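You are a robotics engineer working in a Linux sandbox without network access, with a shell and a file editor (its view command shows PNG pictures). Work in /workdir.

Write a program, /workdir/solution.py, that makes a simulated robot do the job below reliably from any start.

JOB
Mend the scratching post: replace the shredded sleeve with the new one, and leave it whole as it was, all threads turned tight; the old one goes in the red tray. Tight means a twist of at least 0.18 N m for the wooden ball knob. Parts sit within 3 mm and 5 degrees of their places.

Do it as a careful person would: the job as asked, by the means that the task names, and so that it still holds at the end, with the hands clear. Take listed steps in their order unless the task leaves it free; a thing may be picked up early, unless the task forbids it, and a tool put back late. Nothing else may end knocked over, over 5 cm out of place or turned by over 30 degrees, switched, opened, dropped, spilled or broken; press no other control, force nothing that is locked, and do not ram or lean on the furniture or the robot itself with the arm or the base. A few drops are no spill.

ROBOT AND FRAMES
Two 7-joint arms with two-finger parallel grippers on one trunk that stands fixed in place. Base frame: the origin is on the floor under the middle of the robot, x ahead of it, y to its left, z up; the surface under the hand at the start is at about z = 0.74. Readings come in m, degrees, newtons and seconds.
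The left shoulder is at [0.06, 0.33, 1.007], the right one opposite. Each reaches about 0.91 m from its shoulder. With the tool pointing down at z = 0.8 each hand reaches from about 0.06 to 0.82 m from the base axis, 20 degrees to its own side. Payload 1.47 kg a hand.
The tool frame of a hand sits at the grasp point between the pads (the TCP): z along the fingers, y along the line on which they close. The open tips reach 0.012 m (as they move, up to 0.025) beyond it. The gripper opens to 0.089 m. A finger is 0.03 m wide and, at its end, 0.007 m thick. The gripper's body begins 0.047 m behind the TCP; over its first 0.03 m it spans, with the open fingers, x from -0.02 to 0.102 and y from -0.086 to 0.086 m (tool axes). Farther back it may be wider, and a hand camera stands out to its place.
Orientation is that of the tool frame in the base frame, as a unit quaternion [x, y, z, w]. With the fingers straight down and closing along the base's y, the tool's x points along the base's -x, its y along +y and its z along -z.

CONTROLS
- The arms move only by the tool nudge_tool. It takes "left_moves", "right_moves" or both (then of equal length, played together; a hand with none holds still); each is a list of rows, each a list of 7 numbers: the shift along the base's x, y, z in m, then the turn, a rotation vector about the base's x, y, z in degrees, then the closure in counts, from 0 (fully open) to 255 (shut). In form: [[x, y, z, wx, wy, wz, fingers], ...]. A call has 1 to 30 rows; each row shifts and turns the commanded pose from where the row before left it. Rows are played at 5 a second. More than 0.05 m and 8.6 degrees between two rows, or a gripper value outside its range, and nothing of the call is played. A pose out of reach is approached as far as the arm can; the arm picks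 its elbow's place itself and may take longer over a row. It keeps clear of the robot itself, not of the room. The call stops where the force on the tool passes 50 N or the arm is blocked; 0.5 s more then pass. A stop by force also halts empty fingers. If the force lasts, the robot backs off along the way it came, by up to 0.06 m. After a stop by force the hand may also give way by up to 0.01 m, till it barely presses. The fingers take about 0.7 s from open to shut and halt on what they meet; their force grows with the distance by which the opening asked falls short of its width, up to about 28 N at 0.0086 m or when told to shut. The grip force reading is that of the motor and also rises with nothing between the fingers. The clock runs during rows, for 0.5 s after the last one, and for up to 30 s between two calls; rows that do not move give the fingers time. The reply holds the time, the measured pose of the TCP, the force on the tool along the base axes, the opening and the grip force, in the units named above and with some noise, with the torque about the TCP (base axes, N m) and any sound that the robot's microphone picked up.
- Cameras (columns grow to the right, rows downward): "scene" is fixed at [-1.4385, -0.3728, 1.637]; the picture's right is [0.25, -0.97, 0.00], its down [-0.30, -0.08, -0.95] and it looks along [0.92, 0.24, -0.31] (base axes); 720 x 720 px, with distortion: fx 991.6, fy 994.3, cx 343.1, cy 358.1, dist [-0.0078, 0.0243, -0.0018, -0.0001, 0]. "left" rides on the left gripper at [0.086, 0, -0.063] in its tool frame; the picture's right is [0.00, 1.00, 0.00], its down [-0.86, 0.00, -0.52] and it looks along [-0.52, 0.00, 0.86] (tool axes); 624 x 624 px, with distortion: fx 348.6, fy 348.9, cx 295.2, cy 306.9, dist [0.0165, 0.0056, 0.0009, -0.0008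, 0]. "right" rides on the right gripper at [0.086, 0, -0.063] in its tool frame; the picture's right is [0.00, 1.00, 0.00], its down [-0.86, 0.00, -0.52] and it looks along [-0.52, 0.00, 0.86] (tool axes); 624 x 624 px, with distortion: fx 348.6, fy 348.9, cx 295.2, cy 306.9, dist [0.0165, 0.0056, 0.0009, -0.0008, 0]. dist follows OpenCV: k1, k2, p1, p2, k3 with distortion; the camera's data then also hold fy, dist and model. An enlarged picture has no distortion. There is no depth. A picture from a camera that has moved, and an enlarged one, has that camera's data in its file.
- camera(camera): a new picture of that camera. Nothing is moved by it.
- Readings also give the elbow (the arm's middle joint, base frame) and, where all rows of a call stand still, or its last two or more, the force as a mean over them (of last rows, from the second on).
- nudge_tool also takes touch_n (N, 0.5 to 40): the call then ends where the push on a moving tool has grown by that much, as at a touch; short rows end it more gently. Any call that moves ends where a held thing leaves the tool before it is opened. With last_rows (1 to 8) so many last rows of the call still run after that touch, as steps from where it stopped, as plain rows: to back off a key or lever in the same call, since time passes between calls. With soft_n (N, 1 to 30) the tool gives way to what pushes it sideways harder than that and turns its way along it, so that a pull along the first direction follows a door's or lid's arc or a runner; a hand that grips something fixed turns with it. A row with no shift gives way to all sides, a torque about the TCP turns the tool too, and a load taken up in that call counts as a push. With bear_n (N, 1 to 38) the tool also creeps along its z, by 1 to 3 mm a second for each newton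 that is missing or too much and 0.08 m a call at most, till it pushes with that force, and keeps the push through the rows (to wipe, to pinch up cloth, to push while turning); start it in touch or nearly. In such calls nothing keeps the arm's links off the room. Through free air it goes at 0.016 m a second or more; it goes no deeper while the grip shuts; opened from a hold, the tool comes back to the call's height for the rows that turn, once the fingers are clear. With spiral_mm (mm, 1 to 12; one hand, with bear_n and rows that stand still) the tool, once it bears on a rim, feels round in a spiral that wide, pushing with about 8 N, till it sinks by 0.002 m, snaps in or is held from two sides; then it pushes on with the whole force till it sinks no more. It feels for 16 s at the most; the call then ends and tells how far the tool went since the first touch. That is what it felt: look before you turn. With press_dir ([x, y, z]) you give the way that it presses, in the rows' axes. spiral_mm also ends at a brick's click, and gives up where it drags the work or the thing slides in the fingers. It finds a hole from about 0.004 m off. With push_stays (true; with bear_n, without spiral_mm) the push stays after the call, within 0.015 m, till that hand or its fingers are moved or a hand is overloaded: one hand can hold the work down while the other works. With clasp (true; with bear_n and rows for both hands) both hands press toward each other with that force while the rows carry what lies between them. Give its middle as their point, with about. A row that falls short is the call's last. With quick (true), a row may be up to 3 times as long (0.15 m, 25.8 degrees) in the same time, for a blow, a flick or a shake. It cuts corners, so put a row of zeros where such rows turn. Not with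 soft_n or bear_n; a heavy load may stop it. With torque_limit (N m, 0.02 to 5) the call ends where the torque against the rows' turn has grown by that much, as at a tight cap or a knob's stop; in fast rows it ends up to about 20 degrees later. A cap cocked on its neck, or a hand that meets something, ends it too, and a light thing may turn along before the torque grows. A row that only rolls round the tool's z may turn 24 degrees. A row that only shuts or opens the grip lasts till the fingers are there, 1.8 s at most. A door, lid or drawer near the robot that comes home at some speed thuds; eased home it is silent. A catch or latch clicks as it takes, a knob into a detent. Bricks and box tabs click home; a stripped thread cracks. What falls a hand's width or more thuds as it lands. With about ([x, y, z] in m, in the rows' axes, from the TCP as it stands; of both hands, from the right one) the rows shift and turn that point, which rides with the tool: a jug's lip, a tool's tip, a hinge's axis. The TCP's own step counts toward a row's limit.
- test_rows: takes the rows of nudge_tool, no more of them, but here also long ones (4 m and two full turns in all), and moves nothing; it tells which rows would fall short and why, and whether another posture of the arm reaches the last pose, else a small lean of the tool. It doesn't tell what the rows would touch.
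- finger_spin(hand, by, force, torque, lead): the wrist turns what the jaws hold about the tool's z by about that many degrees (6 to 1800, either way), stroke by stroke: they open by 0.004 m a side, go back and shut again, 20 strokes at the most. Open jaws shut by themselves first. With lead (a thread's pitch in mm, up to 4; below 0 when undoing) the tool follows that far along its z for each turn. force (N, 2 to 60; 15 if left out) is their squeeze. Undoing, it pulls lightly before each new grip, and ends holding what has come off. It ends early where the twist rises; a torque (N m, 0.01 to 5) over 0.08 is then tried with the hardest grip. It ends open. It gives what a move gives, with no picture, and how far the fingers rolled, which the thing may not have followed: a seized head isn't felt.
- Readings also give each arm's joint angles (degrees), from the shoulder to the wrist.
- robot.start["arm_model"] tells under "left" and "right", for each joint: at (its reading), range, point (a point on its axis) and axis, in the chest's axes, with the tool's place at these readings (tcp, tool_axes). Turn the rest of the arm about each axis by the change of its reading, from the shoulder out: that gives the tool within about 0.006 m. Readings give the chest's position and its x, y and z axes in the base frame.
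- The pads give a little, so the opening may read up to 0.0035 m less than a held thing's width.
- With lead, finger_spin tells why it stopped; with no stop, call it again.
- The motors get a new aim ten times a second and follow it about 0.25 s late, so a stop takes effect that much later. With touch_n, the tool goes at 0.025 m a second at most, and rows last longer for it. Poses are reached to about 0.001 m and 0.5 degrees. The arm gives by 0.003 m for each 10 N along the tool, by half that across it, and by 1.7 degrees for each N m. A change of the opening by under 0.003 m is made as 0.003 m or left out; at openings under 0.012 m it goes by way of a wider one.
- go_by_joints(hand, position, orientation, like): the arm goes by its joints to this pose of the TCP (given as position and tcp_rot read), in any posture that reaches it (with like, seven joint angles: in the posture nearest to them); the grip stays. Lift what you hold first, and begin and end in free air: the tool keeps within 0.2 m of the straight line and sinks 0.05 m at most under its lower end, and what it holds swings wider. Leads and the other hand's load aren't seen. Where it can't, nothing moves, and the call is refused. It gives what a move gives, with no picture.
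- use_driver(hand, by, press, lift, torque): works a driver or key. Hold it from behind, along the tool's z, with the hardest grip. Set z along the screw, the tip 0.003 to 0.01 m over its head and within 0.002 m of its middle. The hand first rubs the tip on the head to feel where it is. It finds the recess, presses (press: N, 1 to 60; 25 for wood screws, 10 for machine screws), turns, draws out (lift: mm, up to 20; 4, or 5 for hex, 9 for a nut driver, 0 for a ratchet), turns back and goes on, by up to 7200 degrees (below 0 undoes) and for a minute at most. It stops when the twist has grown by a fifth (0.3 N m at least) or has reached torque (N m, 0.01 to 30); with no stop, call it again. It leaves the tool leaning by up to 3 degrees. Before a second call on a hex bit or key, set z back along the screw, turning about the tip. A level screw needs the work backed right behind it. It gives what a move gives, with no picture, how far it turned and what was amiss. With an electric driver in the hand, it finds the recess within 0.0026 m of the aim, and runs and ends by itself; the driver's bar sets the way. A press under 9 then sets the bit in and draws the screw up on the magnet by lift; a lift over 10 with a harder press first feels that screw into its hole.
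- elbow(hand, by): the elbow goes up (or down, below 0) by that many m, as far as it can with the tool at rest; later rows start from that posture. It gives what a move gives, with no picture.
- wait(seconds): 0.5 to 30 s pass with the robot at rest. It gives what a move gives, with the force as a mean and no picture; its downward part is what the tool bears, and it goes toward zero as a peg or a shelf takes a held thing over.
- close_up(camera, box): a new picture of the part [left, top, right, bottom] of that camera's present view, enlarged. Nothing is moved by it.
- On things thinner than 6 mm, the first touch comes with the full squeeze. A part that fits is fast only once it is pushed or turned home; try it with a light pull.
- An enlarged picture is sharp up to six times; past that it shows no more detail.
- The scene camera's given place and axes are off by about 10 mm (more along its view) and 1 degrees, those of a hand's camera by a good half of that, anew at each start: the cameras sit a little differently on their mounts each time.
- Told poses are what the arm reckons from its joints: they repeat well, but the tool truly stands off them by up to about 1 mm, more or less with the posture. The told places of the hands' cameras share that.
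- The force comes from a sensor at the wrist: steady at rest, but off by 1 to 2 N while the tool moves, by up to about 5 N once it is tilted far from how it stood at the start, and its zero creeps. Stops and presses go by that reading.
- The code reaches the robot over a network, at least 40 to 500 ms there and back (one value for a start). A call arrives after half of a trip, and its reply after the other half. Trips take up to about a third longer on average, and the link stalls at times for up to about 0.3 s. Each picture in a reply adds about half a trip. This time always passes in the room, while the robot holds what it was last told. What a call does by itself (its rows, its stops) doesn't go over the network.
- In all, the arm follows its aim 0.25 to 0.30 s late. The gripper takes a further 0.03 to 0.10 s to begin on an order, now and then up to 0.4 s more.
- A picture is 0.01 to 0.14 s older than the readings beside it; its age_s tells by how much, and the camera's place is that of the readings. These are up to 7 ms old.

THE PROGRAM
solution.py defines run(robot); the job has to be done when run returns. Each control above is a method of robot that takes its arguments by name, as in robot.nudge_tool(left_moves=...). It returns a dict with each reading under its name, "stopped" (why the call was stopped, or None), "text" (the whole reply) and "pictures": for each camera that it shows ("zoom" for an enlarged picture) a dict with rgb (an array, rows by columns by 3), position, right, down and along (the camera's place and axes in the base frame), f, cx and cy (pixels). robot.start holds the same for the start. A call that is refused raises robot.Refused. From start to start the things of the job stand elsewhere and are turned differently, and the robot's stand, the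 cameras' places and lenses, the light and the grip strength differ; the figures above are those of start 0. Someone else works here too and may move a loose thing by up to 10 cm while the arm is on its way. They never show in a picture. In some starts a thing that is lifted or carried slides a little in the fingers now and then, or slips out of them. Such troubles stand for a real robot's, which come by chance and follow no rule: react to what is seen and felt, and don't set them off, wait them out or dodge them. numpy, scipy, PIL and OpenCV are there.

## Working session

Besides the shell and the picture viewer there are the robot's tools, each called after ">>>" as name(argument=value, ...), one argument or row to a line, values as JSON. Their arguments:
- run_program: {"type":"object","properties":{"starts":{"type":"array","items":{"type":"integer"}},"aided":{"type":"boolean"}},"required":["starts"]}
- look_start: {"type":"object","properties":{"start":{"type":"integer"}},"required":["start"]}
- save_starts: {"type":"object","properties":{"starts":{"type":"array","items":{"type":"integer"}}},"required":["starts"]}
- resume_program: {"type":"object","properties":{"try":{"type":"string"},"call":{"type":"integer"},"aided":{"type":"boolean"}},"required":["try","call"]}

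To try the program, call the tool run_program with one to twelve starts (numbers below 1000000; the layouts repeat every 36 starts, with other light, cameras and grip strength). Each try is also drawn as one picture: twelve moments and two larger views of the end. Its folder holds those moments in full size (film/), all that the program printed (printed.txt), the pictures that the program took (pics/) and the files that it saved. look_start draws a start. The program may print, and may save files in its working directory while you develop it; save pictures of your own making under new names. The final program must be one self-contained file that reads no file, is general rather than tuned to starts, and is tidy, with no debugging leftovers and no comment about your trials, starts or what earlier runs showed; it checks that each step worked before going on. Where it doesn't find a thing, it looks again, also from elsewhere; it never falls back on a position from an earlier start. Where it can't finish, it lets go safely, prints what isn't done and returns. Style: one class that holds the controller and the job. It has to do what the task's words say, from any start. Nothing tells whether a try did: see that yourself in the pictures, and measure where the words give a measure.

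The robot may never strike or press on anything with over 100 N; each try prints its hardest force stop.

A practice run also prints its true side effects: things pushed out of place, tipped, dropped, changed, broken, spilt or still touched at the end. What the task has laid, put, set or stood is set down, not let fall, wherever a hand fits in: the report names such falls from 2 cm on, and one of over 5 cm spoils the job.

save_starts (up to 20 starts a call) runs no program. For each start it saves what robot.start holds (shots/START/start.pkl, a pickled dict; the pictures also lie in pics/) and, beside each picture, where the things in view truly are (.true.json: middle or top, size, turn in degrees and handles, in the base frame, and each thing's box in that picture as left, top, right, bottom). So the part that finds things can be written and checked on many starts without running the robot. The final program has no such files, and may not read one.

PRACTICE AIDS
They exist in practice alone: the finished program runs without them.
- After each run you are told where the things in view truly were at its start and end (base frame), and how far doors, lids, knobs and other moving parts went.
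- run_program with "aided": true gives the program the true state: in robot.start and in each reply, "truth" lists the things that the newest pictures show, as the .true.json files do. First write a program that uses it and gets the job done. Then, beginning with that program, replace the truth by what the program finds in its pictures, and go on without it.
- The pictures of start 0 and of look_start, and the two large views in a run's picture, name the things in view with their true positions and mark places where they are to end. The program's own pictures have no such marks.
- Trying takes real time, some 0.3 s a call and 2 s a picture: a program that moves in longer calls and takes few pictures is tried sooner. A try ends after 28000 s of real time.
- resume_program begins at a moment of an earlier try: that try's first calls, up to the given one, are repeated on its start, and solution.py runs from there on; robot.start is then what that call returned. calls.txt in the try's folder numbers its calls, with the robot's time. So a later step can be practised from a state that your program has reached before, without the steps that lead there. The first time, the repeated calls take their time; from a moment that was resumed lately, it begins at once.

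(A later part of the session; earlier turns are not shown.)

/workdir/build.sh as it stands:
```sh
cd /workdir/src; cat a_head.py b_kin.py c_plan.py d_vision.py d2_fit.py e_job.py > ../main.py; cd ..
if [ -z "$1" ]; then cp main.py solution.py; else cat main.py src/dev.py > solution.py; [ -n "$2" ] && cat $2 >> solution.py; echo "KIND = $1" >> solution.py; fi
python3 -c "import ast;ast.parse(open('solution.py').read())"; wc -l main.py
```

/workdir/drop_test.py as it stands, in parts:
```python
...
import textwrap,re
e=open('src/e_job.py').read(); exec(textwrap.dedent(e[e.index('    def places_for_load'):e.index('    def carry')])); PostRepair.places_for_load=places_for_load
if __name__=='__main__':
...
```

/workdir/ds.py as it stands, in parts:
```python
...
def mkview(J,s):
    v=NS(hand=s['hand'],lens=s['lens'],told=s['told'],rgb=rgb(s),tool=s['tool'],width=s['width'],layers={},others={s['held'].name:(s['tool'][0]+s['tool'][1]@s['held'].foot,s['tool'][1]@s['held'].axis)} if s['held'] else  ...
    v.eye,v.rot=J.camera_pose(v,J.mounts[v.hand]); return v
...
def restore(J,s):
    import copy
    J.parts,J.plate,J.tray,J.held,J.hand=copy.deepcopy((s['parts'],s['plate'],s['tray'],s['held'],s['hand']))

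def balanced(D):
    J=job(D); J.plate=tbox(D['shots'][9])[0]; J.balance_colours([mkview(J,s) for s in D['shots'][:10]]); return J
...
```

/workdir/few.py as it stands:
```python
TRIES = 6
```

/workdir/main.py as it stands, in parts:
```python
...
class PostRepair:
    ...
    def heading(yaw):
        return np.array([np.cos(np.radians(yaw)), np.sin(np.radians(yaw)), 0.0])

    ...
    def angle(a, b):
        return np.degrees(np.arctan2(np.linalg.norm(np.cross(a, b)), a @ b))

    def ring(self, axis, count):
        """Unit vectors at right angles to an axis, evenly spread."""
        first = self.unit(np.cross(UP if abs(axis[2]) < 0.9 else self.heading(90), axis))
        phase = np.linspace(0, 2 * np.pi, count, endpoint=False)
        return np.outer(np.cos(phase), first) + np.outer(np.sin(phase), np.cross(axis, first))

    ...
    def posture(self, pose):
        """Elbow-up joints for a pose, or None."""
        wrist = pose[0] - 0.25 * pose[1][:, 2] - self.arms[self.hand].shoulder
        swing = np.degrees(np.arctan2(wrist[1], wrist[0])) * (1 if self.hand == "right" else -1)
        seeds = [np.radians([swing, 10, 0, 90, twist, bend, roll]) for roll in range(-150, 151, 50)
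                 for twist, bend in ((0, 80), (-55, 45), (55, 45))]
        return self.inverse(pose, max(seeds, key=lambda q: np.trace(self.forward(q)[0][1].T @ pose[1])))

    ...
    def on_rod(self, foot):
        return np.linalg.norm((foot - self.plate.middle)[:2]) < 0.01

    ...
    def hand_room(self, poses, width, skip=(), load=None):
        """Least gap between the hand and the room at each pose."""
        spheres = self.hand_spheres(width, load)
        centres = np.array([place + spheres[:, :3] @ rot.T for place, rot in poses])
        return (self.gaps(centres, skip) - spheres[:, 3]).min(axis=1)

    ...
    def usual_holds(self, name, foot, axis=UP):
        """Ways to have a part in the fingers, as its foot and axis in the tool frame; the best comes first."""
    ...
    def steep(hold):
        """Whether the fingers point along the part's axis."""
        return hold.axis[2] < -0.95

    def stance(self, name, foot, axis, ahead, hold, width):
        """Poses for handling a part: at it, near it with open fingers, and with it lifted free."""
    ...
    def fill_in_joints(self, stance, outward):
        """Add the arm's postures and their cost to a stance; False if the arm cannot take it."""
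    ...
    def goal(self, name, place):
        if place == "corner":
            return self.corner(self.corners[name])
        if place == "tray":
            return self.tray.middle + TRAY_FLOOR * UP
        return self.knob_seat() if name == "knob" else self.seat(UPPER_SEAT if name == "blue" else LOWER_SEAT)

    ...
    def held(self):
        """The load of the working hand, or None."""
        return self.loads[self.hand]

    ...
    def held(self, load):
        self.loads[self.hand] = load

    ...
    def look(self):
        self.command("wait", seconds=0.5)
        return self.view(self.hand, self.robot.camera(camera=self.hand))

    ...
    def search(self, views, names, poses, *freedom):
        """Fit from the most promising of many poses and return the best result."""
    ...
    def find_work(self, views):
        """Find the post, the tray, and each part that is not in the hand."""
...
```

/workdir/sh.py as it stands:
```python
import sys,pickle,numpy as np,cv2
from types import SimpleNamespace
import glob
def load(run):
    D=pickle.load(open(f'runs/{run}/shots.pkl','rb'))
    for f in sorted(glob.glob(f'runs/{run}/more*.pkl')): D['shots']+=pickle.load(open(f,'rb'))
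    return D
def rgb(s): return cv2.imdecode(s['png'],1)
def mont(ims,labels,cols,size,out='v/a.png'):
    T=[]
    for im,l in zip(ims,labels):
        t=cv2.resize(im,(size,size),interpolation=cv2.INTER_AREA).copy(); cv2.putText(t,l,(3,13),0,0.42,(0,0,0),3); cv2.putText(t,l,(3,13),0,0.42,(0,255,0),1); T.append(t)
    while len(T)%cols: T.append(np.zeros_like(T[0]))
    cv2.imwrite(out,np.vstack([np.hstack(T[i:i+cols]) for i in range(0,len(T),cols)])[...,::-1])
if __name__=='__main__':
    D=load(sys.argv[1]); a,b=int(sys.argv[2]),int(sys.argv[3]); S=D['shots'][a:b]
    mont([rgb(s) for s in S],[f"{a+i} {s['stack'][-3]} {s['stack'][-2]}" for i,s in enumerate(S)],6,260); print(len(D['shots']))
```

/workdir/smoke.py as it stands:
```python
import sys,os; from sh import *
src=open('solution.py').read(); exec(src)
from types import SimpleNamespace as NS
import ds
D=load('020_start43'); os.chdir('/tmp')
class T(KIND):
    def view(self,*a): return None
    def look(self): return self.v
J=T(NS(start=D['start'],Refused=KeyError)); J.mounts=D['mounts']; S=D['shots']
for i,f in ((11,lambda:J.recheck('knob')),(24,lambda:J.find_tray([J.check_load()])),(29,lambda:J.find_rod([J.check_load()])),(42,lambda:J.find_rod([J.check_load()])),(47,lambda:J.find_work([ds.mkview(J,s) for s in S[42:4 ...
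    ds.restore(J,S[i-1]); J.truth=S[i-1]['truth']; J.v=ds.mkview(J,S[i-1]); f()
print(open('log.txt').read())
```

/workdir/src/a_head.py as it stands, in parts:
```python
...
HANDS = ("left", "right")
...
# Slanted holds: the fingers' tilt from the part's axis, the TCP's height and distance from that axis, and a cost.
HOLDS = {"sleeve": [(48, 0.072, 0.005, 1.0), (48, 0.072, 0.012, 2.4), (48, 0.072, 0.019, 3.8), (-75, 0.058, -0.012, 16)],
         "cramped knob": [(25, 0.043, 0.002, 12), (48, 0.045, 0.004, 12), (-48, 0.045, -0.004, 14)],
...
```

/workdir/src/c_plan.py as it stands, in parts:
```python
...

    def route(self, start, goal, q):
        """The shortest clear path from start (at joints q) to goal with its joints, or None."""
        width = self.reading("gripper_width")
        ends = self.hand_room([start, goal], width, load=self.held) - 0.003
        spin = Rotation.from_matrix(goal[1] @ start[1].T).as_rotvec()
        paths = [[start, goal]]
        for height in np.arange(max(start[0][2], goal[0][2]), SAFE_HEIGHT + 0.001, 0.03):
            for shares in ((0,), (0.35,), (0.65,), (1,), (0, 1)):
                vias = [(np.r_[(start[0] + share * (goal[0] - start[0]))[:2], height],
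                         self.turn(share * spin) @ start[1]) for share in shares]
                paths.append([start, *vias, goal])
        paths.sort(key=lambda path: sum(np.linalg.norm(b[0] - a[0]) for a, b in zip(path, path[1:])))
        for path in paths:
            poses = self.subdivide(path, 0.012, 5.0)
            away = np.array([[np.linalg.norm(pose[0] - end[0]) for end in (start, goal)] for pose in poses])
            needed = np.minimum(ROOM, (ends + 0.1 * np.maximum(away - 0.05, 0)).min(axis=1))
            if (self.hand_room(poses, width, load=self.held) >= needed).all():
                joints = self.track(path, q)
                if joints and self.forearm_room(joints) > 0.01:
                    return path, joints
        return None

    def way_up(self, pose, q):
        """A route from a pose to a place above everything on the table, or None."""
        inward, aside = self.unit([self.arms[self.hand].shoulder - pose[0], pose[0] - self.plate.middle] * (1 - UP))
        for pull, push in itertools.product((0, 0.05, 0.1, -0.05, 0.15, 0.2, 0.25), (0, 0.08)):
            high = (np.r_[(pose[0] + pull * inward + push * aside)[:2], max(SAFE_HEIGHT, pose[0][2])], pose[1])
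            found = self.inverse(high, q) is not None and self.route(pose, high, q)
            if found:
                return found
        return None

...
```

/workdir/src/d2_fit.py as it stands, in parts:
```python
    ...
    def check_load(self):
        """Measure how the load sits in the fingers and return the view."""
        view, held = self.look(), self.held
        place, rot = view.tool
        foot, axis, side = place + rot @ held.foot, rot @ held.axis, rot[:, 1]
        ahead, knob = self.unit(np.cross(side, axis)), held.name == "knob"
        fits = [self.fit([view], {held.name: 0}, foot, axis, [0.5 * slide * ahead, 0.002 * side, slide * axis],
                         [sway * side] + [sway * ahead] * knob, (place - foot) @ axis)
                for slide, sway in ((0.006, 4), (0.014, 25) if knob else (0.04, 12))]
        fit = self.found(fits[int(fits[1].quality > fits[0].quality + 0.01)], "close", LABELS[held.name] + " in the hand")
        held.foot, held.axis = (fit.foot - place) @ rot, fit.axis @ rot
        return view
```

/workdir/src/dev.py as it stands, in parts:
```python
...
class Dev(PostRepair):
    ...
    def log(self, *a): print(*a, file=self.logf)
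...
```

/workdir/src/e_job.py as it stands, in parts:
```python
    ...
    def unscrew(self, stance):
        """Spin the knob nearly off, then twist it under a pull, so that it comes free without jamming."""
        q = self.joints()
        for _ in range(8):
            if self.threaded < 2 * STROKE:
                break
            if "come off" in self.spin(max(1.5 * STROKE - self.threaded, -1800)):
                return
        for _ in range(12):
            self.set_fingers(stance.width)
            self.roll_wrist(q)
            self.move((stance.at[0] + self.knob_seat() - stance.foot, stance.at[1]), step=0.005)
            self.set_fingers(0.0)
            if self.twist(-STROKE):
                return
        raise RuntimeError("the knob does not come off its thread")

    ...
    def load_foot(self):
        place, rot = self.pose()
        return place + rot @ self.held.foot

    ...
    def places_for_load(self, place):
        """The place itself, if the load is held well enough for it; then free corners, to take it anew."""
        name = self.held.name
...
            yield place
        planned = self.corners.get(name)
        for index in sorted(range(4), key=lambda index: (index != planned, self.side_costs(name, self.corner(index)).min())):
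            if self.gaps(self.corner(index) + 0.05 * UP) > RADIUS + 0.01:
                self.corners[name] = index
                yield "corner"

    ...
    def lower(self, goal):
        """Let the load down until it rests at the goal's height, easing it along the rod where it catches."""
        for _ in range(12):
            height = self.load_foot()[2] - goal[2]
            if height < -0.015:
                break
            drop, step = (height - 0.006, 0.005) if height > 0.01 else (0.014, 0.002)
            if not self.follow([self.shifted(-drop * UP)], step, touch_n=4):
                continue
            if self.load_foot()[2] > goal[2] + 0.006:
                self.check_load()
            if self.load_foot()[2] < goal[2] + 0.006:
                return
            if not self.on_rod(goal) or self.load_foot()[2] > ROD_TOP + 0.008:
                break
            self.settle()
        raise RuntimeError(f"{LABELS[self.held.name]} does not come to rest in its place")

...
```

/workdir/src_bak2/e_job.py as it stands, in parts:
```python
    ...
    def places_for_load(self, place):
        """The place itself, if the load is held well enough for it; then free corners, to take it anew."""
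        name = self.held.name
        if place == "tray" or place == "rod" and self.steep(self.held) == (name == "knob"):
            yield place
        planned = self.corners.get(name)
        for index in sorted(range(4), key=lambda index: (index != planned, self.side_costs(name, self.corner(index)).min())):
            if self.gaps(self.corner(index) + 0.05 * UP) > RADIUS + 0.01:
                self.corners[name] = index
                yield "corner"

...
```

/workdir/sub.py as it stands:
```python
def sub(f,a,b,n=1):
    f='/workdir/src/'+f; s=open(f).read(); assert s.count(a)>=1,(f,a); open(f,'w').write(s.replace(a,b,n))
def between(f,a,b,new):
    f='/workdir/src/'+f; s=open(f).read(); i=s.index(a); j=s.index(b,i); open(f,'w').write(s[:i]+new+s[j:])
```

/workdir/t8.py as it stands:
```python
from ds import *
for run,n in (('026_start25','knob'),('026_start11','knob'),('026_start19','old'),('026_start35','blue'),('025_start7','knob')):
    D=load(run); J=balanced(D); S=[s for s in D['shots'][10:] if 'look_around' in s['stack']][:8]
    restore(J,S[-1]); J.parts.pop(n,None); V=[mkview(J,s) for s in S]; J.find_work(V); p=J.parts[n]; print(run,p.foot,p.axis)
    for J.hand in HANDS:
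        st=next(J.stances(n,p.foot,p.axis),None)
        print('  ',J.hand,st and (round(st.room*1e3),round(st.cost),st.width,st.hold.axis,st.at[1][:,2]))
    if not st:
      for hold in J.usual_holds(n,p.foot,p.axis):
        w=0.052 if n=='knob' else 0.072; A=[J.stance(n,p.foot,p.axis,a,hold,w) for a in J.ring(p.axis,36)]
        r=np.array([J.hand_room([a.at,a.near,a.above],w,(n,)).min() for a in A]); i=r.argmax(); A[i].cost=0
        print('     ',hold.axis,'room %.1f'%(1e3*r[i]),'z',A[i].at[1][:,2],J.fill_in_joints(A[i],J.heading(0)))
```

```bash
cd /workdir && python3 - <<'EOF'
from sub import *
sub('a_head.py','(48, 0.072, 0.019, 3.8)],','(48, 0.072, 0.019, 3.8), (-75, 0.058, -0.012, 16)],')
sub('e_job.py','''        if place == "tray" or place == "rod" and self.steep(self.held) == (name == "knob"):
''','''        usual = self.angle(self.held.axis, self.usual_holds(name, self.plate.middle)[0].axis) < 18
        if place == "tray" or place == "rod" and usual:
''')
EOF
bash build.sh Dev few.py; export OMP_NUM_THREADS=1; python3 t8.py | grep -A2 start19 & timeout 500 python3 drop_test.py 0 180 | grep "^("; wait; python3 smoke.py | cut -c1-120
```

```text
1231 main.py
026_start19 [0.426 0.026 0.765] [0.784 0.587 0.2  ]
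   left (10, 26, 0.072, array([ 0.966,  0.   , -0.259]), array([ 0.047,  0.639, -0.768]))
   right (10, 26, 0.072, array([ 0.966,  0.   , -0.259]), array([ 0.047,  0.639, -0.768]))
('knob', 'lying', 'NOPICK') 17
('knob', 'lying', 'NOUP') 3
('knob', 'lying', 'ok-corner') 5
('knob', 'lying', 'ok-direct') 4
('knob', 'stand', 'NOPICK') 1
('knob', 'stand', 'NOUP') 1
('knob', 'stand', 'ok-corner') 11
('knob', 'stand', 'ok-direct') 23
('sleeve', 'lying', 'NOPICK') 1
('sleeve', 'lying', 'NOUP') 3
('sleeve', 'lying', 'ok-corner') 4
('sleeve', 'lying', 'ok-direct') 40
('sleeve', 'stand', 'NOPICK') 1
('sleeve', 'stand', 'NOUP') 1
('sleeve', 'stand', 'ok-direct') 65
   V recheck #0 knob moved 0.7 err [-0.1 0.1 0.5] tilt 0.0/0 knob:0.55
   V load #0 old shift [-1.2 -0.0 2.1] err [-10.9 -257.0 316.2] tilt 50.0/0 old:0.71 old:0.70
   V tray #0 1 err [-0.3 -2.2] yaw 1.6 tray:0.81
   V load #0 new shift [0.3 0.0 -0.3] err [-165.0 -106.1 105.6] tilt 48.0/0 new:0.90 new:0.89
   V post #0 1 err [-0.0 0.5] yaw 1.0 rod:0.80
   V load #0 knob shift [0.1 -0.1 0.8] err [-155.4 -106.7 143.2] tilt 0.9/0 knob:0.63 knob:0.63
   V post #0 1 err [0.6 0.3] yaw 1.0 core:0.93
   V post #0 5 err [1.0 1.3] yaw 1.0 new+blue:0.58
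   V tray #0 5 err [0.2 -0.6] yaw 0.6 tray:0.79
   V work [('old', 'err [-0.2 -0.0 0.0] tilt 0.0/0'), ('new', 'err [0.0 0.3 0.0] tilt 0.0/0'), ('blue', 'err [1.0 1.3 0.
```

```bash
cd /workdir && python3 - <<'EOF'
from sub import *
sub('c_plan.py','''    def route(self, start, goal, q):
        """The shortest clear path from start (at joints q) to goal with its joints, or None."""''','''    def route(self, start, goal, q, widening=0.1):
        """The shortest clear path from start (at joints q) to goal with its joints, or None.

        Where an end is cramped, the gap has to widen with the distance from it.
        """''')
sub('c_plan.py','(ends + 0.1 * np.maximum','(ends + widening * np.maximum')
sub('c_plan.py','for pull, push in itertools.product((0, 0.05','for widening, pull, push in itertools.product((0.1, 0), (0, 0.05')
sub('c_plan.py','self.route(pose, high, q)','self.route(pose, high, q, widening)')
EOF
bash build.sh X x3.py; export OMP_NUM_THREADS=1; (timeout 560 python3 drop_test.py 0 90 > v/d1.txt 2>&1 & timeout 560 python3 drop_test.py 90 180 > v/d2.txt 2>&1; wait); cat v/d1.txt v/d2.txt | grep "NOUP\|NOPUT\|Error"
```

```text
1234 main.py
36 13 blue corner lying NOUP mid [0.71  0.173 0.792] from rod 86 yaw -167 t 2
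75 23 blue corner lying NOUP mid [ 0.743 -0.038  0.792] from rod 89 yaw -26 t 2
('sleeve', 'lying', 'NOUP') 2
136 35 knob corner lying NOUP mid [ 0.653 -0.074  0.784] from rod 76 yaw -20 t 1
141 14 blue rod stand NOUP mid [0.604 0.083 0.815] from rod 95 yaw 0 t 2
162 19 knob corner lying NOUP mid [0.655 0.041 0.784] from rod 76 yaw -73 t 1
176 8 knob rod lying NOUP mid [0.644 0.058 0.784] from rod 85 yaw -65 t 1
('knob', 'lying', 'NOUP') 3
('sleeve', 'stand', 'NOUP') 1
```

>>> run_program(
  starts=[19,35,11,7,29,32],
  aided=true,
)

```text
start 19: the program ran to its end; ended at 845 s after 281 calls; force stops 0; side effects: none; picture: runs/027_start19/film.png
truly, at the start (base frame, m): scratching post base middle [0.63, 0.113, 0.861], turned -4.0 degrees; new sleeve middle [0.373, 0.015, 0.791], turned -86.0 degrees; blue sleeve middle [0.63, 0.113, 0.917], turned -4.0 degrees; wooden ball knob middle [0.63, 0.113, 0.997], turned -4.0 degrees; shredded sleeve middle [0.63, 0.113, 0.815], turned -4.0 degrees; post scrap top [0.388, 0.153, 0.744], turned 2.0 degrees
truly, at the end (base frame, m): scratching post base middle [0.63, 0.113, 0.861], turned -4.0 degrees; new sleeve middle [0.631, 0.113, 0.815], turned -106.0 degrees; blue sleeve middle [0.629, 0.113, 0.917], turned -1.0 degrees; wooden ball knob middle [0.63, 0.113, 0.997], turned 18.0 degrees; shredded sleeve middle [0.386, 0.152, 0.795], turned -174.0 degrees; post scrap top [0.388, 0.153, 0.744], turned 2.0 degrees
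Setback: SIMULATED DROP.
The post is mended.

start 35: the program ran to its end; ended at 864 s after 270 calls; force stops 0; side effects: none; picture: runs/027_start35/film.png
truly, at the start (base frame, m): scratching post base middle [0.587, -0.11, 0.861], turned -20.0 degrees; new sleeve middle [0.305, -0.157, 0.791], turned -164.0 degrees; blue sleeve middle [0.587, -0.11, 0.917], turned -20.0 degrees; wooden ball knob middle [0.587, -0.11, 0.997], turned -20.0 degrees; shredded sleeve middle [0.587, -0.11, 0.815], turned -20.0 degrees; post scrap top [0.387, -0.021, 0.744], turned -19.0 degrees
truly, at the end (base frame, m): scratching post base middle [0.588, -0.11, 0.861], turned -19.0 degrees; new sleeve middle [0.588, -0.111, 0.815], turned 146.0 degrees; blue sleeve middle [0.588, -0.111, 0.917], turned -94.0 degrees; wooden ball knob middle [0.588, -0.11, 0.997], turned -12.0 degrees; shredded sleeve middle [0.378, -0.022, 0.795], turned -2.0 degrees; post scrap top [0.387, -0.021, 0.744], turned -19.0 degrees
Setback: SIMULATED DROP.
The post is mended.

start 11: the program ran to its end; ended at 844 s after 337 calls; force stops 0; side effects: none; picture: runs/027_start11/film.png
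truly, at the start (base frame, m): scratching post base middle [0.6, 0.178, 0.861], turned 1.0 degrees; new sleeve middle [0.391, 0.043, 0.791], turned 33.0 degrees; blue sleeve middle [0.6, 0.178, 0.917], turned 1.0 degrees; wooden ball knob middle [0.6, 0.178, 0.997], turned 1.0 degrees; shredded sleeve middle [0.6, 0.178, 0.815], turned 1.0 degrees; post scrap top [0.379, 0.197, 0.744], turned 14.0 degrees; red tray middle [0.379, 0.197, 0.752], turned 14.0 degrees
truly, at the end (base frame, m): scratching post base middle [0.6, 0.178, 0.861], turned 1.0 degrees; new sleeve middle [0.602, 0.178, 0.815], turned 22.0 degrees; blue sleeve middle [0.601, 0.179, 0.917], turned 2.0 degrees; wooden ball knob middle [0.43, 0.151, 0.768], turned -38.0 degrees; shredded sleeve middle [0.377, 0.196, 0.795], turned 40.0 degrees; leaflet middle [0.533, 0.534, 0.873], turned 24.0 degrees
Setback: SIMULATED DROP.
Setback: the hand has no room or reach for the knob.
Setback: the hand has no room or reach for the knob.
Setback: the hand has no room or reach for the knob.
Setback: the hand has no room or reach for the knob.
Setback: the hand has no room or reach for the knob.
Not done: bringing the knob to the rod, tightening the knob.

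start 7: the program ran to its end; ended at 785 s after 328 calls; force stops 0; side effects: none; picture: runs/027_start7/film.png
truly, at the start (base frame, m): scratching post base middle [0.62, -0.148, 0.861], turned -21.0 degrees; new sleeve middle [0.38, -0.21, 0.791], turned -147.0 degrees; blue sleeve middle [0.62, -0.148, 0.917], turned -21.0 degrees; wooden ball knob middle [0.62, -0.148, 0.997], turned -21.0 degrees; shredded sleeve middle [0.62, -0.148, 0.815], turned -21.0 degrees; post scrap top [0.405, -0.013, 0.744], turned -11.0 degrees; red tray middle [0.405, -0.013, 0.752], turned -11.0 degrees
truly, at the end (base frame, m): scratching post base middle [0.619, -0.148, 0.861], turned -21.0 degrees; new sleeve middle [0.619, -0.147, 0.815], turned -177.0 degrees; blue sleeve middle [0.62, -0.149, 0.917], turned -1.0 degrees; wooden ball knob middle [0.373, -0.117, 0.762], turned -68.0 degrees; shredded sleeve middle [0.405, -0.014, 0.795], turned 18.0 degrees; post scrap top [0.405, -0.013, 0.744], turned -11.0 degrees
Setback: SIMULATED DROP.
Setback: the hand has no room or reach for the knob.
Setback: the hand has no room or reach for the knob.
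Setback: the hand has no room or reach for the knob.
Setback: the hand has no room or reach for the knob.
Setback: the hand has no room or reach for the knob.
Not done: bringing the knob to the rod, tightening the knob.

start 29: the program ran to its end; ended at 863 s after 288 calls; force stops 0; side effects: none; picture: runs/027_start29/film.png
truly, at the start (base frame, m): scratching post base middle [0.583, 0.042, 0.861], turned -20.0 degrees; new sleeve middle [0.363, -0.064, 0.791], turned 162.0 degrees; blue sleeve middle [0.583, 0.042, 0.917], turned -20.0 degrees; wooden ball knob middle [0.583, 0.042, 0.997], turned -20.0 degrees; shredded sleeve middle [0.583, 0.042, 0.815], turned -20.0 degrees; post scrap top [0.349, 0.093, 0.744], turned -14.0 degrees
truly, at the end (base frame, m): scratching post base middle [0.583, 0.042, 0.861], turned -20.0 degrees; new sleeve middle [0.584, 0.042, 0.815], turned 151.0 degrees; blue sleeve middle [0.583, 0.043, 0.917], turned 152.0 degrees; wooden ball knob middle [0.583, 0.042, 0.997], turned -7.0 degrees; shredded sleeve middle [0.346, 0.093, 0.795], turned 0.0 degrees; post scrap top [0.349, 0.093, 0.744], turned -14.0 degrees
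Setback: SIMULATED DROP.
The post is mended.

start 32: the program ran to its end; ended at 699 s after 281 calls; force stops 0; side effects: none; picture: runs/027_start32/film.png
truly, at the start (base frame, m): scratching post base middle [0.596, 0.008, 0.861], turned -24.0 degrees; new sleeve middle [0.326, -0.001, 0.791], turned -122.0 degrees; blue sleeve middle [0.596, 0.008, 0.917], turned -24.0 degrees; wooden ball knob middle [0.596, 0.008, 0.997], turned -24.0 degrees; shredded sleeve middle [0.596, 0.008, 0.815], turned -24.0 degrees; post scrap top [0.426, 0.149, 0.744], turned -39.0 degrees; red tray middle [0.426, 0.149, 0.752], turned -39.0 degrees
truly, at the end (base frame, m): scratching post base middle [0.596, 0.008, 0.861], turned -24.0 degrees; new sleeve middle [0.484, -0.029, 0.815], turned 28.0 degrees; blue sleeve middle [0.639, -0.102, 0.815], turned -34.0 degrees; wooden ball knob middle [0.553, 0.118, 0.793], turned -44.0 degrees; shredded sleeve middle [0.424, 0.147, 0.795], turned 6.0 degrees
Setback: SIMULATED DROP.
Setback: the new sleeve does not come to rest in its place.
Setback: the new sleeve does not come to rest in its place.
Setback: the new sleeve does not come to rest in its place.
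Setback: the new sleeve does not come to rest in its place.
Setback: the new sleeve does not come to rest in its place.
Not done: bringing the new sleeve to the rod, bringing the blue sleeve to the rod, bringing the knob to the rod, tightening the knob.
```

```bash
cd /workdir && awk '/SIMULATED/{f=1} f' runs/027_start32/log.txt | grep -v "go_by\|^  File\|\^\^" | awk '/V work/{g=1} g' | cut -c1-210 | head -48; cat > t8.py <<'EOF'
from ds import *
for run,n in (('027_start11','knob'),('027_start7','knob')):
    D=load(run); J=balanced(D); S=[s for s in D['shots'][10:] if 'look_around' in s['stack']][:8]
    restore(J,S[-1]); J.parts.pop(n,None); V=[mkview(J,s) for s in S]; J.find_work(V); p=J.parts[n]; print(run,p.foot,p.axis)
    for J.hand in HANDS:
      for hold in J.usual_holds(n,p.foot,p.axis):
        w=0.052 if n=='knob' else 0.072; A=[J.stance(n,p.foot,p.axis,a,hold,w) for a in J.ring(p.axis,36)]
        r=np.array([J.hand_room([a.at,a.near,a.above],w,(n,)).min() for a in A]); i=r.argmax(); A[i].cost=0; q=J.posture(A[i].at)
        print('     ',J.hand,hold.axis,'room %.1f'%(1e3*r[i]),'z',A[i].at[1][:,2],J.fill_in_joints(A[i],J.heading(0)),q is not None and np.degrees(q).round())
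EOF
OMP_NUM_THREADS=1 python3 t8.py
```

```text
   V work [('knob', 'err [0.2 0.3 0.5] tilt 0.0/0'), ('blue', 'err [2.3 -0.2 0.0] tilt 0.0/0'), ('old', 'err [-0.3 0.5 0.0] tilt 0.0/0'), ('new', 'err [0.8 -0.7 -2.9] tilt 90.7/90')] knob:0.54 blue:0.56 old:0.5
PICK new
   496.7 r nudge_22  p[0.4805, -0.1312, 0.8467] F[0.2, 0.2, 0.1] w0.0889 q[3, 22, 30, 111, -22, 68, 14]  
   497.7 r nudge_2  p[0.4804, -0.1315, 0.8468] F[0.2, 0.2, 0.1] w0.0889 q[3, 22, 30, 111, -22, 68, 14]  
   V recheck #38 new moved 1.8 err [0.4 -2.5 -2.9] tilt 90.7/90 new:0.65
   502.9 r nudge_9 {'touch_n': 8} p[0.47, -0.1538, 0.7766] F[0.5, 0.4, 0.6] w0.0889 q[1, 27, 29, 118, -28, 58, 17]  
   V recheck #39 new moved 4.2 err [-2.6 0.3 -2.9] tilt 90.7/90 new:0.58
   505.3 r wait {'seconds': 0.5} p[0.4701, -0.1537, 0.7768] F[0.7, 0.4, 0.8] w0.0889 q[1, 26, 29, 118, -28, 58, 17]  
   507.2 r nudge_2  p[0.4703, -0.1539, 0.7769] F[0.9, 0.4, 0.4] w0.0556 q[0, 26, 29, 118, -28, 58, 17]  
   510.5 r nudge_5 {'touch_n': 5} p[0.471, -0.1541, 0.8372] F[0.4, 0.3, -0.7] w0.0556 q[-1, 19, 31, 116, -22, 65, 12]  
   511.6 r wait {'seconds': 0.5} p[0.4709, -0.1542, 0.8371] F[0.5, 0.3, -0.8] w0.0556 q[-1, 19, 31, 116, -22, 64, 12]  
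   V load #40 new shift [1.9 1.6 2.6] err [0.9 -0.1 0.2] tilt 90.0/90 new:0.83 new:0.73
PUT new rod
   517.4 r nudge_15  p[0.4859, -0.0436, 0.8498] F[-0.7, 1.3, -2.0] w0.0556 q[-46, 46, 61, 129, 67, 39, -146]  
   V load #41 new shift [0.1 -0.4 8.3] err [-0.0 -7.1 9.1] tilt 6.4/180 new:0.75 new:0.77
   520.0 r nudge_3  p[0.487, -0.0372, 0.8424] F[-0.4, 1.0, -1.9] w0.0556 q[-43, 42, 61, 129, 66, 35, -142]  
   V load #42 new shift [-0.0 -0.3 -0.4] err [0.2 -6.6 9.0] tilt 0.2/174 new:0.81 new:0.81
   522.6 r nudge_3  p[0.4866, -0.0364, 0.8421] F[-0.6, 1.2, -2.0] w0.0556 q[-42, 42, 61, 129, 66, 34, -142]  
   524.4 r nudge_6 {'touch_n': 4} p[0.4863, -0.0363, 0.8242] F[-0.8, 0.8, 0.1] w0.0556 q[-41, 45, 60, 129, 67, 33, -144] stopped in row 6 (right hand): the force on the tool changed by as much as was asked; the
   V load #43 new shift [-0.8 -0.1 -0.4] err [-0.3 -6.4 8.5] tilt 0.2/174 new:0.77 new:0.79
PRINT Setback: the new sleeve does not come to rest in its place.
    self.lower(stance.foot)

BACKOFF
   528.0 r nudge_8 {'touch_n': 6} p[0.4864, -0.0359, 0.8545] F[-0.1, 1.1, -2.1] w0.0556 q[-44, 40, 63, 130, 67, 35, -140]  
   530.5 r nudge_9  p[0.4865, -0.0363, 1.1598] F[0.0, 1.6, -2.2] w0.0556 q[-98, 20, 120, 118, 56, 56, -96]  
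PUT new rod
   542.3 r nudge_12  p[0.4844, -0.0347, 0.8417] F[0.5, -0.3, 0.0] w0.0556 q[59, 23, -3, 129, -90, 63, 149]  
   543.3 r nudge_2  p[0.4839, -0.0334, 0.8426] F[0.5, -0.5, 0.0] w0.0556 q[59, 23, -3, 128, -90, 64, 148]  
   V load #44 new shift [0.2 -0.1 0.0] err [-5.2 2.2 9.0] tilt 0.3/174 new:0.81 new:0.81
   546.0 r nudge_3  p[0.484, -0.0338, 0.8425] F[0.5, 0.1, -0.2] w0.0556 q[59, 23, -3, 128, -90, 64, 149]  
   547.8 r nudge_6 {'touch_n': 4} p[0.484, -0.0335, 0.8247] F[0.2, -0.5, 1.6] w0.0556 q[59, 26, -2, 128, -91, 64, 151] stopped in row 6 (right hand): the force on the tool changed by as much as was asked; the c
   V load #45 new shift [-0.0 -0.0 -0.1] err [-5.1 2.1 8.9] tilt 0.3/174 new:0.83 new:0.83
PRINT Setback: the new sleeve does not come to rest in its place.
    self.lower(stance.foot)

BACKOFF
   551.4 r nudge_8 {'touch_n': 6} p[0.4839, -0.0343, 0.8552] F[0.4, -0.6, 0.4] w0.0556 q[59, 21, -2, 129, -90, 64, 147]  
   553.8 r nudge_9  p[0.4843, -0.0338, 1.1597] F[0.3, -0.4, 0.0] w0.0556 q[57, -9, 1, 118, -72, 72, 103]  
   V post #48 3 err [1.1 0.8] yaw -2.0 rod:0.74
   V tray #48 3 err [-0.4 0.3] yaw 0.3 tray:0.80
   V work [('knob', 'err [0.4 1.0 0.5] tilt 0.0/0'), ('blue', 'err [2.1 0.2 0.0] tilt 0.0/0'), ('old', 'err [1.5 1.9 0.0] tilt 0.0/0')] knob:0.50 blue:0.59 old:0.54 cpu 0
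PUT new rod
   590.6 r nudge_12  p[0.4865, -0.0325, 0.8417] F[-0.7, 1.3, -1.8] w0.0556 q[8, 23, 6, 128, 90, 62, -148]  
   591.8 r nudge_2  p[0.486, -0.0323, 0.8428] F[-0.7, 1.4, -1.7] w0.0556 q[8, 23, 6, 128, 89, 63, -148]  
   V load #49 new shift [0.4 0.0 0.0] err [-0.3 -6.4 9.1] tilt 0.4/174 new:0.77 new:0.78
   594.4 r nudge_3  p[0.4858, -0.0321, 0.8429] F[-0.5, 1.0, -1.6] w0.0556 q[8, 23, 6, 128, 90, 62, -148]  
   596.2 r nudge_6 {'touch_n': 4} p[0.4859, -0.033, 0.8245] F[-0.4, 0.7, -1.1] w0.0556 q[8, 26, 6, 127, 90, 62, -151] stopped in row 6 (right hand): the force on the tool changed by as much as was asked; the co
027_start11 [0.453 0.158 0.783] [-0.823 -0.213 -0.526]
      left [-0.743  0.    -0.669] room -5.0 z [ 0.786  0.587 -0.195] True [ 65.  36.  -2. 133. -78.  79. 144.]
      left [ 0.906  0.    -0.423] room -20.4 z [ 0.81   0.21  -0.548] False [  53.   13.   -5.  153. -108.   50.  -16.]
      left [ 0.996  0.    -0.087] room -6.4 z [ 0.386  0.615 -0.688] True [ 54.  22.  -6. 132. -53.  57. -67.]
      right [-0.743  0.    -0.669] room -5.0 z [ 0.786  0.587 -0.195] False False
      right [ 0.906  0.    -0.423] room -20.4 z [ 0.81   0.21  -0.548] True [  71.   34.   -8.  117. -107.   39.  -32.]
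      right [ 0.996  0.    -0.087] room -6.4 z [ 0.386  0.615 -0.688] False [ 69.  33. -15. 114. 155.  15.  66.]
027_start7 [ 0.345 -0.112  0.769] [ 0.951 -0.162 -0.264]
      left [-0.743  0.    -0.669] room -5.0 z [-0.775  0.39  -0.497] False False
      left [ 0.906  0.    -0.423] room -11.2 z [-0.661 -0.047 -0.749] True [37. 56.  7. 70. 23. 85. 24.]
      left [ 0.996  0.    -0.087] room -5.0 z [-0.27   0.392 -0.88 ] False [54. 57.  0. 63. -1. 89. 43.]
      right [-0.743  0.    -0.669] room -5.0 z [-0.775  0.39  -0.497] True [ -14.   46.   29.  106.   17.   81. -169.]
      right [ 0.906  0.    -0.423] room -11.2 z [-0.661 -0.047 -0.749] True [ 22.  34.   3. 107.  12.  79.  29.]
      right [ 0.996  0.    -0.087] room -5.0 z [-0.27   0.392 -0.88 ] True [ 17.  13.   4. 139.  41.  43.  -2.]
```

```bash
cd /workdir && python3 - <<'EOF'
from sub import *
sub('d2_fit.py','''        """Measure how the load sits in the fingers and return the view."""
        view, held = self.look(), self.held
''','''        """Measure how the load sits in the fingers, unless the camera has it end on; return the view."""
        view, held = self.look(), self.held
        if held.axis[0] > 0.5:
            return view
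''')
sub('e_job.py','''        for _ in range(12):
            height = self.load_foot()[2] - goal[2]''','''        highest = goal[2] + (0.006 if self.on_rod(goal) else 0.012)
        for _ in range(12):
            height = self.load_foot()[2] - goal[2]''')
sub('e_job.py','self.load_foot()[2] > goal[2] + 0.006','self.load_foot()[2] > highest')
sub('e_job.py','self.load_foot()[2] < goal[2] + 0.006','self.load_foot()[2] < highest')
EOF
bash build.sh Dev few.py
```

```text
1237 main.py
```

>>> run_program(
  starts=[100,101,102,103,104,105,106,107],
  aided=true,
)

```text
start 100: the program ran to its end; ended at 697 s after 223 calls; force stops 0; side effects: none; picture: runs/028_start100/film.png
truly, at the start (base frame, m): scratching post base middle [0.591, -0.155, 0.861], turned -45.0 degrees; new sleeve middle [0.315, -0.218, 0.791], turned 95.0 degrees; blue sleeve middle [0.591, -0.155, 0.917], turned -45.0 degrees; wooden ball knob middle [0.591, -0.155, 0.997], turned -45.0 degrees; shredded sleeve middle [0.591, -0.155, 0.815], turned -45.0 degrees; post scrap top [0.424, -0.004, 0.744], turned -26.0 degrees
truly, at the end (base frame, m): scratching post base middle [0.591, -0.155, 0.861], turned -44.0 degrees; new sleeve middle [0.591, -0.156, 0.815], turned 56.0 degrees; blue sleeve middle [0.591, -0.154, 0.917], turned -61.0 degrees; wooden ball knob middle [0.591, -0.155, 0.997], turned -85.0 degrees; shredded sleeve middle [0.425, -0.005, 0.795], turned -45.0 degrees; post scrap top [0.424, -0.004, 0.744], turned -26.0 degrees
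The post is mended.

start 101: the program ran to its end; ended at 723 s after 237 calls; force stops 0; side effects: none; picture: runs/028_start101/film.png
truly, at the start (base frame, m): scratching post base middle [0.583, 0.042, 0.861], turned -20.0 degrees; new sleeve middle [0.363, -0.064, 0.791], turned 162.0 degrees; blue sleeve middle [0.583, 0.042, 0.917], turned -20.0 degrees; wooden ball knob middle [0.583, 0.042, 0.997], turned -20.0 degrees; shredded sleeve middle [0.583, 0.042, 0.815], turned -20.0 degrees; post scrap top [0.349, 0.093, 0.744], turned -14.0 degrees
truly, at the end (base frame, m): scratching post base middle [0.583, 0.042, 0.861], turned -20.0 degrees; new sleeve middle [0.584, 0.042, 0.815], turned 156.0 degrees; blue sleeve middle [0.582, 0.043, 0.917], turned -25.0 degrees; wooden ball knob middle [0.583, 0.042, 0.997], turned -26.0 degrees; shredded sleeve middle [0.349, 0.093, 0.795], turned 0.0 degrees; post scrap top [0.349, 0.093, 0.744], turned -14.0 degrees
The post is mended.

start 102: the program ran to its end; ended at 797 s after 229 calls; force stops 0; side effects: none; picture: runs/028_start102/film.png
truly, at the start (base frame, m): scratching post base middle [0.624, 0.015, 0.861], turned -41.0 degrees; new sleeve middle [0.355, -0.033, 0.791], turned 63.0 degrees; blue sleeve middle [0.624, 0.015, 0.917], turned -41.0 degrees; wooden ball knob middle [0.624, 0.015, 0.997], turned -41.0 degrees; shredded sleeve middle [0.624, 0.015, 0.815], turned -41.0 degrees; post scrap top [0.46, 0.166, 0.744], turned -38.0 degrees
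truly, at the end (base frame, m): scratching post base middle [0.623, 0.015, 0.861], turned -41.0 degrees; new sleeve middle [0.625, 0.015, 0.815], turned 63.0 degrees; blue sleeve middle [0.624, 0.016, 0.917], turned -37.0 degrees; wooden ball knob middle [0.623, 0.015, 0.997], turned -88.0 degrees; shredded sleeve middle [0.461, 0.164, 0.795], turned -21.0 degrees; post scrap top [0.46, 0.166, 0.744], turned -38.0 degrees
The post is mended.

start 103: the program ran to its end; ended at 739 s after 221 calls; force stops 0; side effects: none; picture: runs/028_start103/film.png
truly, at the start (base frame, m): scratching post base middle [0.664, -0.06, 0.861], turned 8.0 degrees; new sleeve middle [0.366, -0.131, 0.791], turned -98.0 degrees; blue sleeve middle [0.664, -0.06, 0.917], turned 8.0 degrees; wooden ball knob middle [0.664, -0.06, 0.997], turned 8.0 degrees; shredded sleeve middle [0.664, -0.06, 0.815], turned 8.0 degrees; post scrap top [0.428, 0.018, 0.744], turned -16.0 degrees
truly, at the end (base frame, m): scratching post base middle [0.663, -0.059, 0.861], turned 8.0 degrees; new sleeve middle [0.664, -0.059, 0.815], turned -128.0 degrees; blue sleeve middle [0.663, -0.058, 0.917], turned 9.0 degrees; wooden ball knob middle [0.663, -0.059, 0.997], turned -34.0 degrees; shredded sleeve middle [0.425, 0.018, 0.795], turned 58.0 degrees; post scrap top [0.428, 0.018, 0.744], turned -16.0 degrees
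The post is mended.

start 104: the program ran to its end; ended at 729 s after 235 calls; force stops 0; side effects: none; picture: runs/028_start104/film.png
truly, at the start (base frame, m): scratching post base middle [0.596, 0.008, 0.861], turned -24.0 degrees; new sleeve middle [0.326, -0.001, 0.791], turned -122.0 degrees; blue sleeve middle [0.596, 0.008, 0.917], turned -24.0 degrees; wooden ball knob middle [0.596, 0.008, 0.997], turned -24.0 degrees; shredded sleeve middle [0.596, 0.008, 0.815], turned -24.0 degrees; post scrap top [0.426, 0.149, 0.744], turned -39.0 degrees
truly, at the end (base frame, m): scratching post base middle [0.595, 0.009, 0.861], turned -25.0 degrees; new sleeve middle [0.596, 0.008, 0.815], turned -83.0 degrees; blue sleeve middle [0.596, 0.01, 0.917], turned -25.0 degrees; wooden ball knob middle [0.595, 0.009, 0.997], turned -73.0 degrees; shredded sleeve middle [0.426, 0.149, 0.795], turned 6.0 degrees; post scrap top [0.426, 0.149, 0.744], turned -39.0 degrees
The post is mended.

start 105: the program ran to its end; ended at 720 s after 222 calls; force stops 0; side effects: none; picture: runs/028_start105/film.png
truly, at the start (base frame, m): scratching post base middle [0.627, -0.1, 0.861], turned -23.0 degrees; new sleeve middle [0.389, -0.205, 0.791], turned -163.0 degrees; blue sleeve middle [0.627, -0.1, 0.917], turned -23.0 degrees; wooden ball knob middle [0.627, -0.1, 0.997], turned -23.0 degrees; shredded sleeve middle [0.627, -0.1, 0.815], turned -23.0 degrees; post scrap top [0.419, -0.037, 0.744], turned -22.0 degrees
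truly, at the end (base frame, m): scratching post base middle [0.627, -0.1, 0.861], turned -23.0 degrees; new sleeve middle [0.628, -0.099, 0.815], turned 166.0 degrees; blue sleeve middle [0.628, -0.099, 0.917], turned -23.0 degrees; wooden ball knob middle [0.627, -0.1, 0.997], turned -10.0 degrees; shredded sleeve middle [0.421, -0.039, 0.795], turned 28.0 degrees; post scrap top [0.419, -0.037, 0.744], turned -22.0 degrees
The post is mended.

start 106: the program ran to its end; ended at 716 s after 232 calls; force stops 0; side effects: none; picture: runs/028_start106/film.png
truly, at the start (base frame, m): scratching post base middle [0.597, -0.059, 0.861], turned -29.0 degrees; new sleeve middle [0.38, -0.045, 0.791], turned -56.0 degrees; blue sleeve middle [0.597, -0.059, 0.917], turned -29.0 degrees; wooden ball knob middle [0.597, -0.059, 0.997], turned -29.0 degrees; shredded sleeve middle [0.597, -0.059, 0.815], turned -29.0 degrees; post scrap top [0.468, 0.169, 0.744], turned -21.0 degrees; red tray middle [0.468, 0.169, 0.752], turned -21.0 degrees
truly, at the end (base frame, m): scratching post base middle [0.597, -0.06, 0.861], turned -29.0 degrees; new sleeve middle [0.599, -0.059, 0.815], turned -66.0 degrees; blue sleeve middle [0.598, -0.06, 0.917], turned -28.0 degrees; wooden ball knob middle [0.597, -0.06, 0.997], turned -15.0 degrees; shredded sleeve middle [0.469, 0.169, 0.795], turned -8.0 degrees; post scrap top [0.468, 0.169, 0.744], turned -21.0 degrees
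The post is mended.

start 107: the program ran to its end; ended at 752 s after 218 calls; force stops 0; side effects: none; picture: runs/028_start107/film.png
truly, at the start (base frame, m): scratching post base middle [0.587, -0.11, 0.861], turned -20.0 degrees; new sleeve middle [0.305, -0.157, 0.791], turned -164.0 degrees; blue sleeve middle [0.587, -0.11, 0.917], turned -20.0 degrees; wooden ball knob middle [0.587, -0.11, 0.997], turned -20.0 degrees; shredded sleeve middle [0.587, -0.11, 0.815], turned -20.0 degrees; post scrap top [0.387, -0.021, 0.744], turned -19.0 degrees; red tray middle [0.387, -0.021, 0.752], turned -19.0 degrees
truly, at the end (base frame, m): scratching post base middle [0.587, -0.11, 0.861], turned -20.0 degrees; new sleeve middle [0.587, -0.11, 0.815], turned 146.0 degrees; blue sleeve middle [0.587, -0.109, 0.917], turned -10.0 degrees; wooden ball knob middle [0.587, -0.11, 0.997], turned -69.0 degrees; shredded sleeve middle [0.388, -0.024, 0.795], turned 1.0 degrees; post scrap top [0.387, -0.021, 0.744], turned -19.0 degrees
The post is mended.
```

```bash
cd /workdir && for r in runs/028*; do grep "finger.*torque" $r/log.txt | tail -1 | sed 's/.*q\[[^]]*\]//' | cut -c1-200; grep "^TIGHT " $r/log.txt; done; cat > stat.py <<'EOF'
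import sys,glob,re,collections,numpy as np
Q=collections.defaultdict(list)
for f in sorted(glob.glob(f'runs/{sys.argv[1]}_*/log.txt')):
    ev=[]
    for l in open(f):
        m=re.findall(r'([\w+]+):(-?[\d.]+)',l) if l.startswith('   V') and 'V work' not in l else None
        if m: Q[l.split()[1]+' '+m[-1][0]].append(max(float(x[1]) for x in m))
        if 'V recheck' in l and float(l.split()[5])>5: ev.append(l.split()[3]+' moved '+l.split()[5])
        if 'V load' in l:
            s=np.array(re.search(r'shift \[(.*?)\]',l).group(1).split(),float)
            if np.linalg.norm(s)>4: ev.append(l.split()[3]+' slid %.0f'%np.linalg.norm(s))
    if ev: print(f.split('/')[1],ev)
print({k:(min(v),round(float(np.median(v)),2)) for k,v in sorted(Q.items())})
EOF
python3 stat.py 028; awk '/PUT knob rod/{f=1} f' runs/028_start102/log.txt | cut -c1-260 | tail -32
```

```text
 the twist at the wrist rose to the torque asked for fingers rolled: 134.0 | strokes: 3
TIGHT 2158.0
 the twist at the wrist rose to the torque asked for fingers rolled: 133.0 | strokes: 3
TIGHT 2160.0
 the twist at the wrist rose to the torque asked for fingers rolled: 132.0 | strokes: 3
TIGHT 2160.0
 the twist at the wrist rose to the torque asked for fingers rolled: 132.0 | strokes: 3
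TIGHT 2156.0
 the twist at the wrist rose to the torque asked for fingers rolled: 133.0 | strokes: 3
TIGHT 2160.0
 the twist at the wrist rose to the torque asked for fingers rolled: 132.0 | strokes: 3
TIGHT 2156.0
 the twist at the wrist rose to the torque asked for fingers rolled: 132.0 | strokes: 3
TIGHT 2156.0
 the twist at the wrist rose to the torque asked for fingers rolled: 131.0 | strokes: 3
TIGHT 2155.0
028_start100 ['blue slid 35', 'new slid 5', 'blue slid 4']
028_start101 ['new slid 24', 'new slid 7']
028_start102 ['blue slid 32']
028_start107 ['old moved 5.2']
{'load blue': (0.72, 0.84), 'load knob': (0.45, 0.57), 'load new': (0.67, 0.8), 'load old': (0.57, 0.71), 'post core': (0.58, 0.9), 'post old+blue+knob': (0.45, 0.48), 'post rod': (0.61, 0.71), 'post rod+new': (0.59, 0.7), 'recheck blue': (0.62, 0.81), 'recheck knob': (0.34, 0.61), 'recheck new': (0.67, 0.76), 'recheck old': (0.54, 0.62), 'tray tray': (0.4, 0.76)}
   V post #43 2 err [1.0 0.7] yaw -1.0 core:0.87
   592.9 l nudge_3  p[0.6214, 0.0184, 1.0329] F[-0.2, -0.5, -0.2] w0.0389 q[16, 32, 22, 66, -15, 79, 7]  
   594.6 l nudge_3  p[0.6247, 0.0158, 1.0267] F[-0.5, -0.6, -0.4] w0.0389 q[19, 40, 21, 53, -16, 89, 6]  
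   596.9 l nudge_10 {'touch_n': 3} p[0.6239, 0.0152, 1.016] F[-0.7, -2.1, -0.5] w0.0389 q[19, 39, 21, 56, -16, 86, 6] stopped in row 7 (left hand): the force on the tool changed by as much as was asked; the commanded pose now li 
   599.4 l nudge_8 {'bear_n': 4, 'soft_n': 1, 'press_dir': [0, 0, -1]} p[0.6239, 0.0152, 1.016] F[-1.5, -1.3, 3.0] w0.0389 q[19, 39, 21, 57, -16, 86, 6]  
   602.0 l nudge_8 {'bear_n': 4, 'soft_n': 1.5, 'press_dir': [0, 0, -1]} p[0.6235, 0.0149, 1.0157] F[-3.2, -1.2, 2.7] w0.0389 q[11, 37, 32, 62, -20, 82, -56]  
   604.5 l nudge_8 {'bear_n': 4, 'soft_n': 1.5, 'press_dir': [0, 0, 1]} p[0.6235, 0.0149, 1.0157] F[-2.3, -0.4, -4.4] w0.0389 q[11, 37, 32, 62, -20, 82, -56]  
   606.3 l nudge_2  p[0.6236, 0.0149, 1.0161] F[-0.7, -0.5, 0.5] w0.0699 q[11, 37, 32, 62, -20, 82, -56]  
   609.2 l nudge_10  p[0.6238, 0.0155, 1.0164] F[-0.5, -0.2, 0.2] w0.0699 q[17, 35, 21, 63, -13, 81, 4]  
   611.4 l nudge_6  p[0.5895, 0.0354, 1.0612] F[-0.4, -0.3, 0.5] w0.0699 q[14, 22, 22, 75, -11, 78, 5]  
   V recheck #44 knob moved 1.2 err [1.0 -0.1 -0.2] tilt 0.0/0 knob:0.57
TIGHTEN
   614.8 l nudge_2  p[0.5893, 0.0351, 1.0617] F[-0.5, -0.5, 0.5] w0.0699 q[13, 24, 22, 73, -9, 80, 4]  
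   616.2 l nudge_2  p[0.5893, 0.0349, 1.0619] F[-0.8, -0.6, 0.3] w0.0699 q[13, 24, 22, 73, -9, 80, 4]  
   V recheck #45 knob moved 0.1 err [0.9 0.1 -0.2] tilt 0.0/0 knob:0.56
   621.8 l nudge_8 {'touch_n': 8} p[0.6235, 0.0156, 1.0157] F[-0.6, -0.5, 0.3] w0.0699 q[18, 40, 20, 54, -12, 88, 5]  
   V recheck #46 knob moved 0.6 err [1.5 -0.2 -0.2] tilt 0.0/0 knob:0.61
   691.1 l finger {'by': 1800, 'torque': 0.28} p[0.6241, 0.0152, 1.0122] F[-0.4, -0.5, 0.2] w0.0572 q[12, 42, 34, 54, -23, 89, -162]  fingers rolled: 1070.0 | strokes: 7
   754.3 l finger {'by': 1800, 'torque': 0.28} p[0.6236, 0.0154, 1.01] F[-0.1, -0.9, 0.2] w0.0572 q[12, 41, 33, 57, -21, 87, -162]  fingers rolled: 900.0 | strokes: 6
   779.6 l finger {'by': 1800, 'torque': 0.28} p[0.6237, 0.0156, 1.0093] F[-0.1, -0.8, 0.2] w0.0572 q[20, 38, 17, 59, -11, 84, -67] the twist at the wrist rose to the torque asked for fingers rolled: 132.0 | strokes: 3
   781.1 l nudge_2  p[0.6237, 0.0156, 1.0093] F[-0.1, -0.6, 0.3] w0.0705 q[20, 38, 17, 59, -11, 84, -67]  
   784.0 l nudge_10  p[0.6235, 0.0158, 1.0091] F[-0.3, -0.8, 0.5] w0.0705 q[26, 36, 6, 60, -4, 83, 2]  
   786.2 l nudge_6  p[0.5894, 0.0358, 1.0536] F[0.0, -0.7, 0.6] w0.0705 q[24, 22, 7, 74, -2, 78, 0]  
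   V recheck #47 knob moved 0.5 err [0.9 -0.2 0.5] tilt 0.0/0 knob:0.56
TIGHT 2160.0
BACKOFF
   789.8 l nudge_2  p[0.5894, 0.0357, 1.0537] F[-0.1, -0.8, 0.2] w0.0864 q[24, 23, 7, 74, -2, 79, 0]  
   792.3 l nudge_8 {'touch_n': 6} p[0.5894, 0.0361, 1.0836] F[-0.3, -0.9, 0.1] w0.0864 q[24, 24, 7, 68, -2, 84, 0]  
   793.9 l nudge_3  p[0.5892, 0.0362, 1.1605] F[-0.2, -0.9, 0.1] w0.0864 q[26, 34, 6, 38, -4, 103, 0]  
   796.8 l go_by_  p[0.2997, 0.5603, 1.1996] F[-0.1, -0.6, 0.3] w0.0864 q[-43, -22, -1, 100, 0, 102, 91]  
PRINT The post is mended.
```

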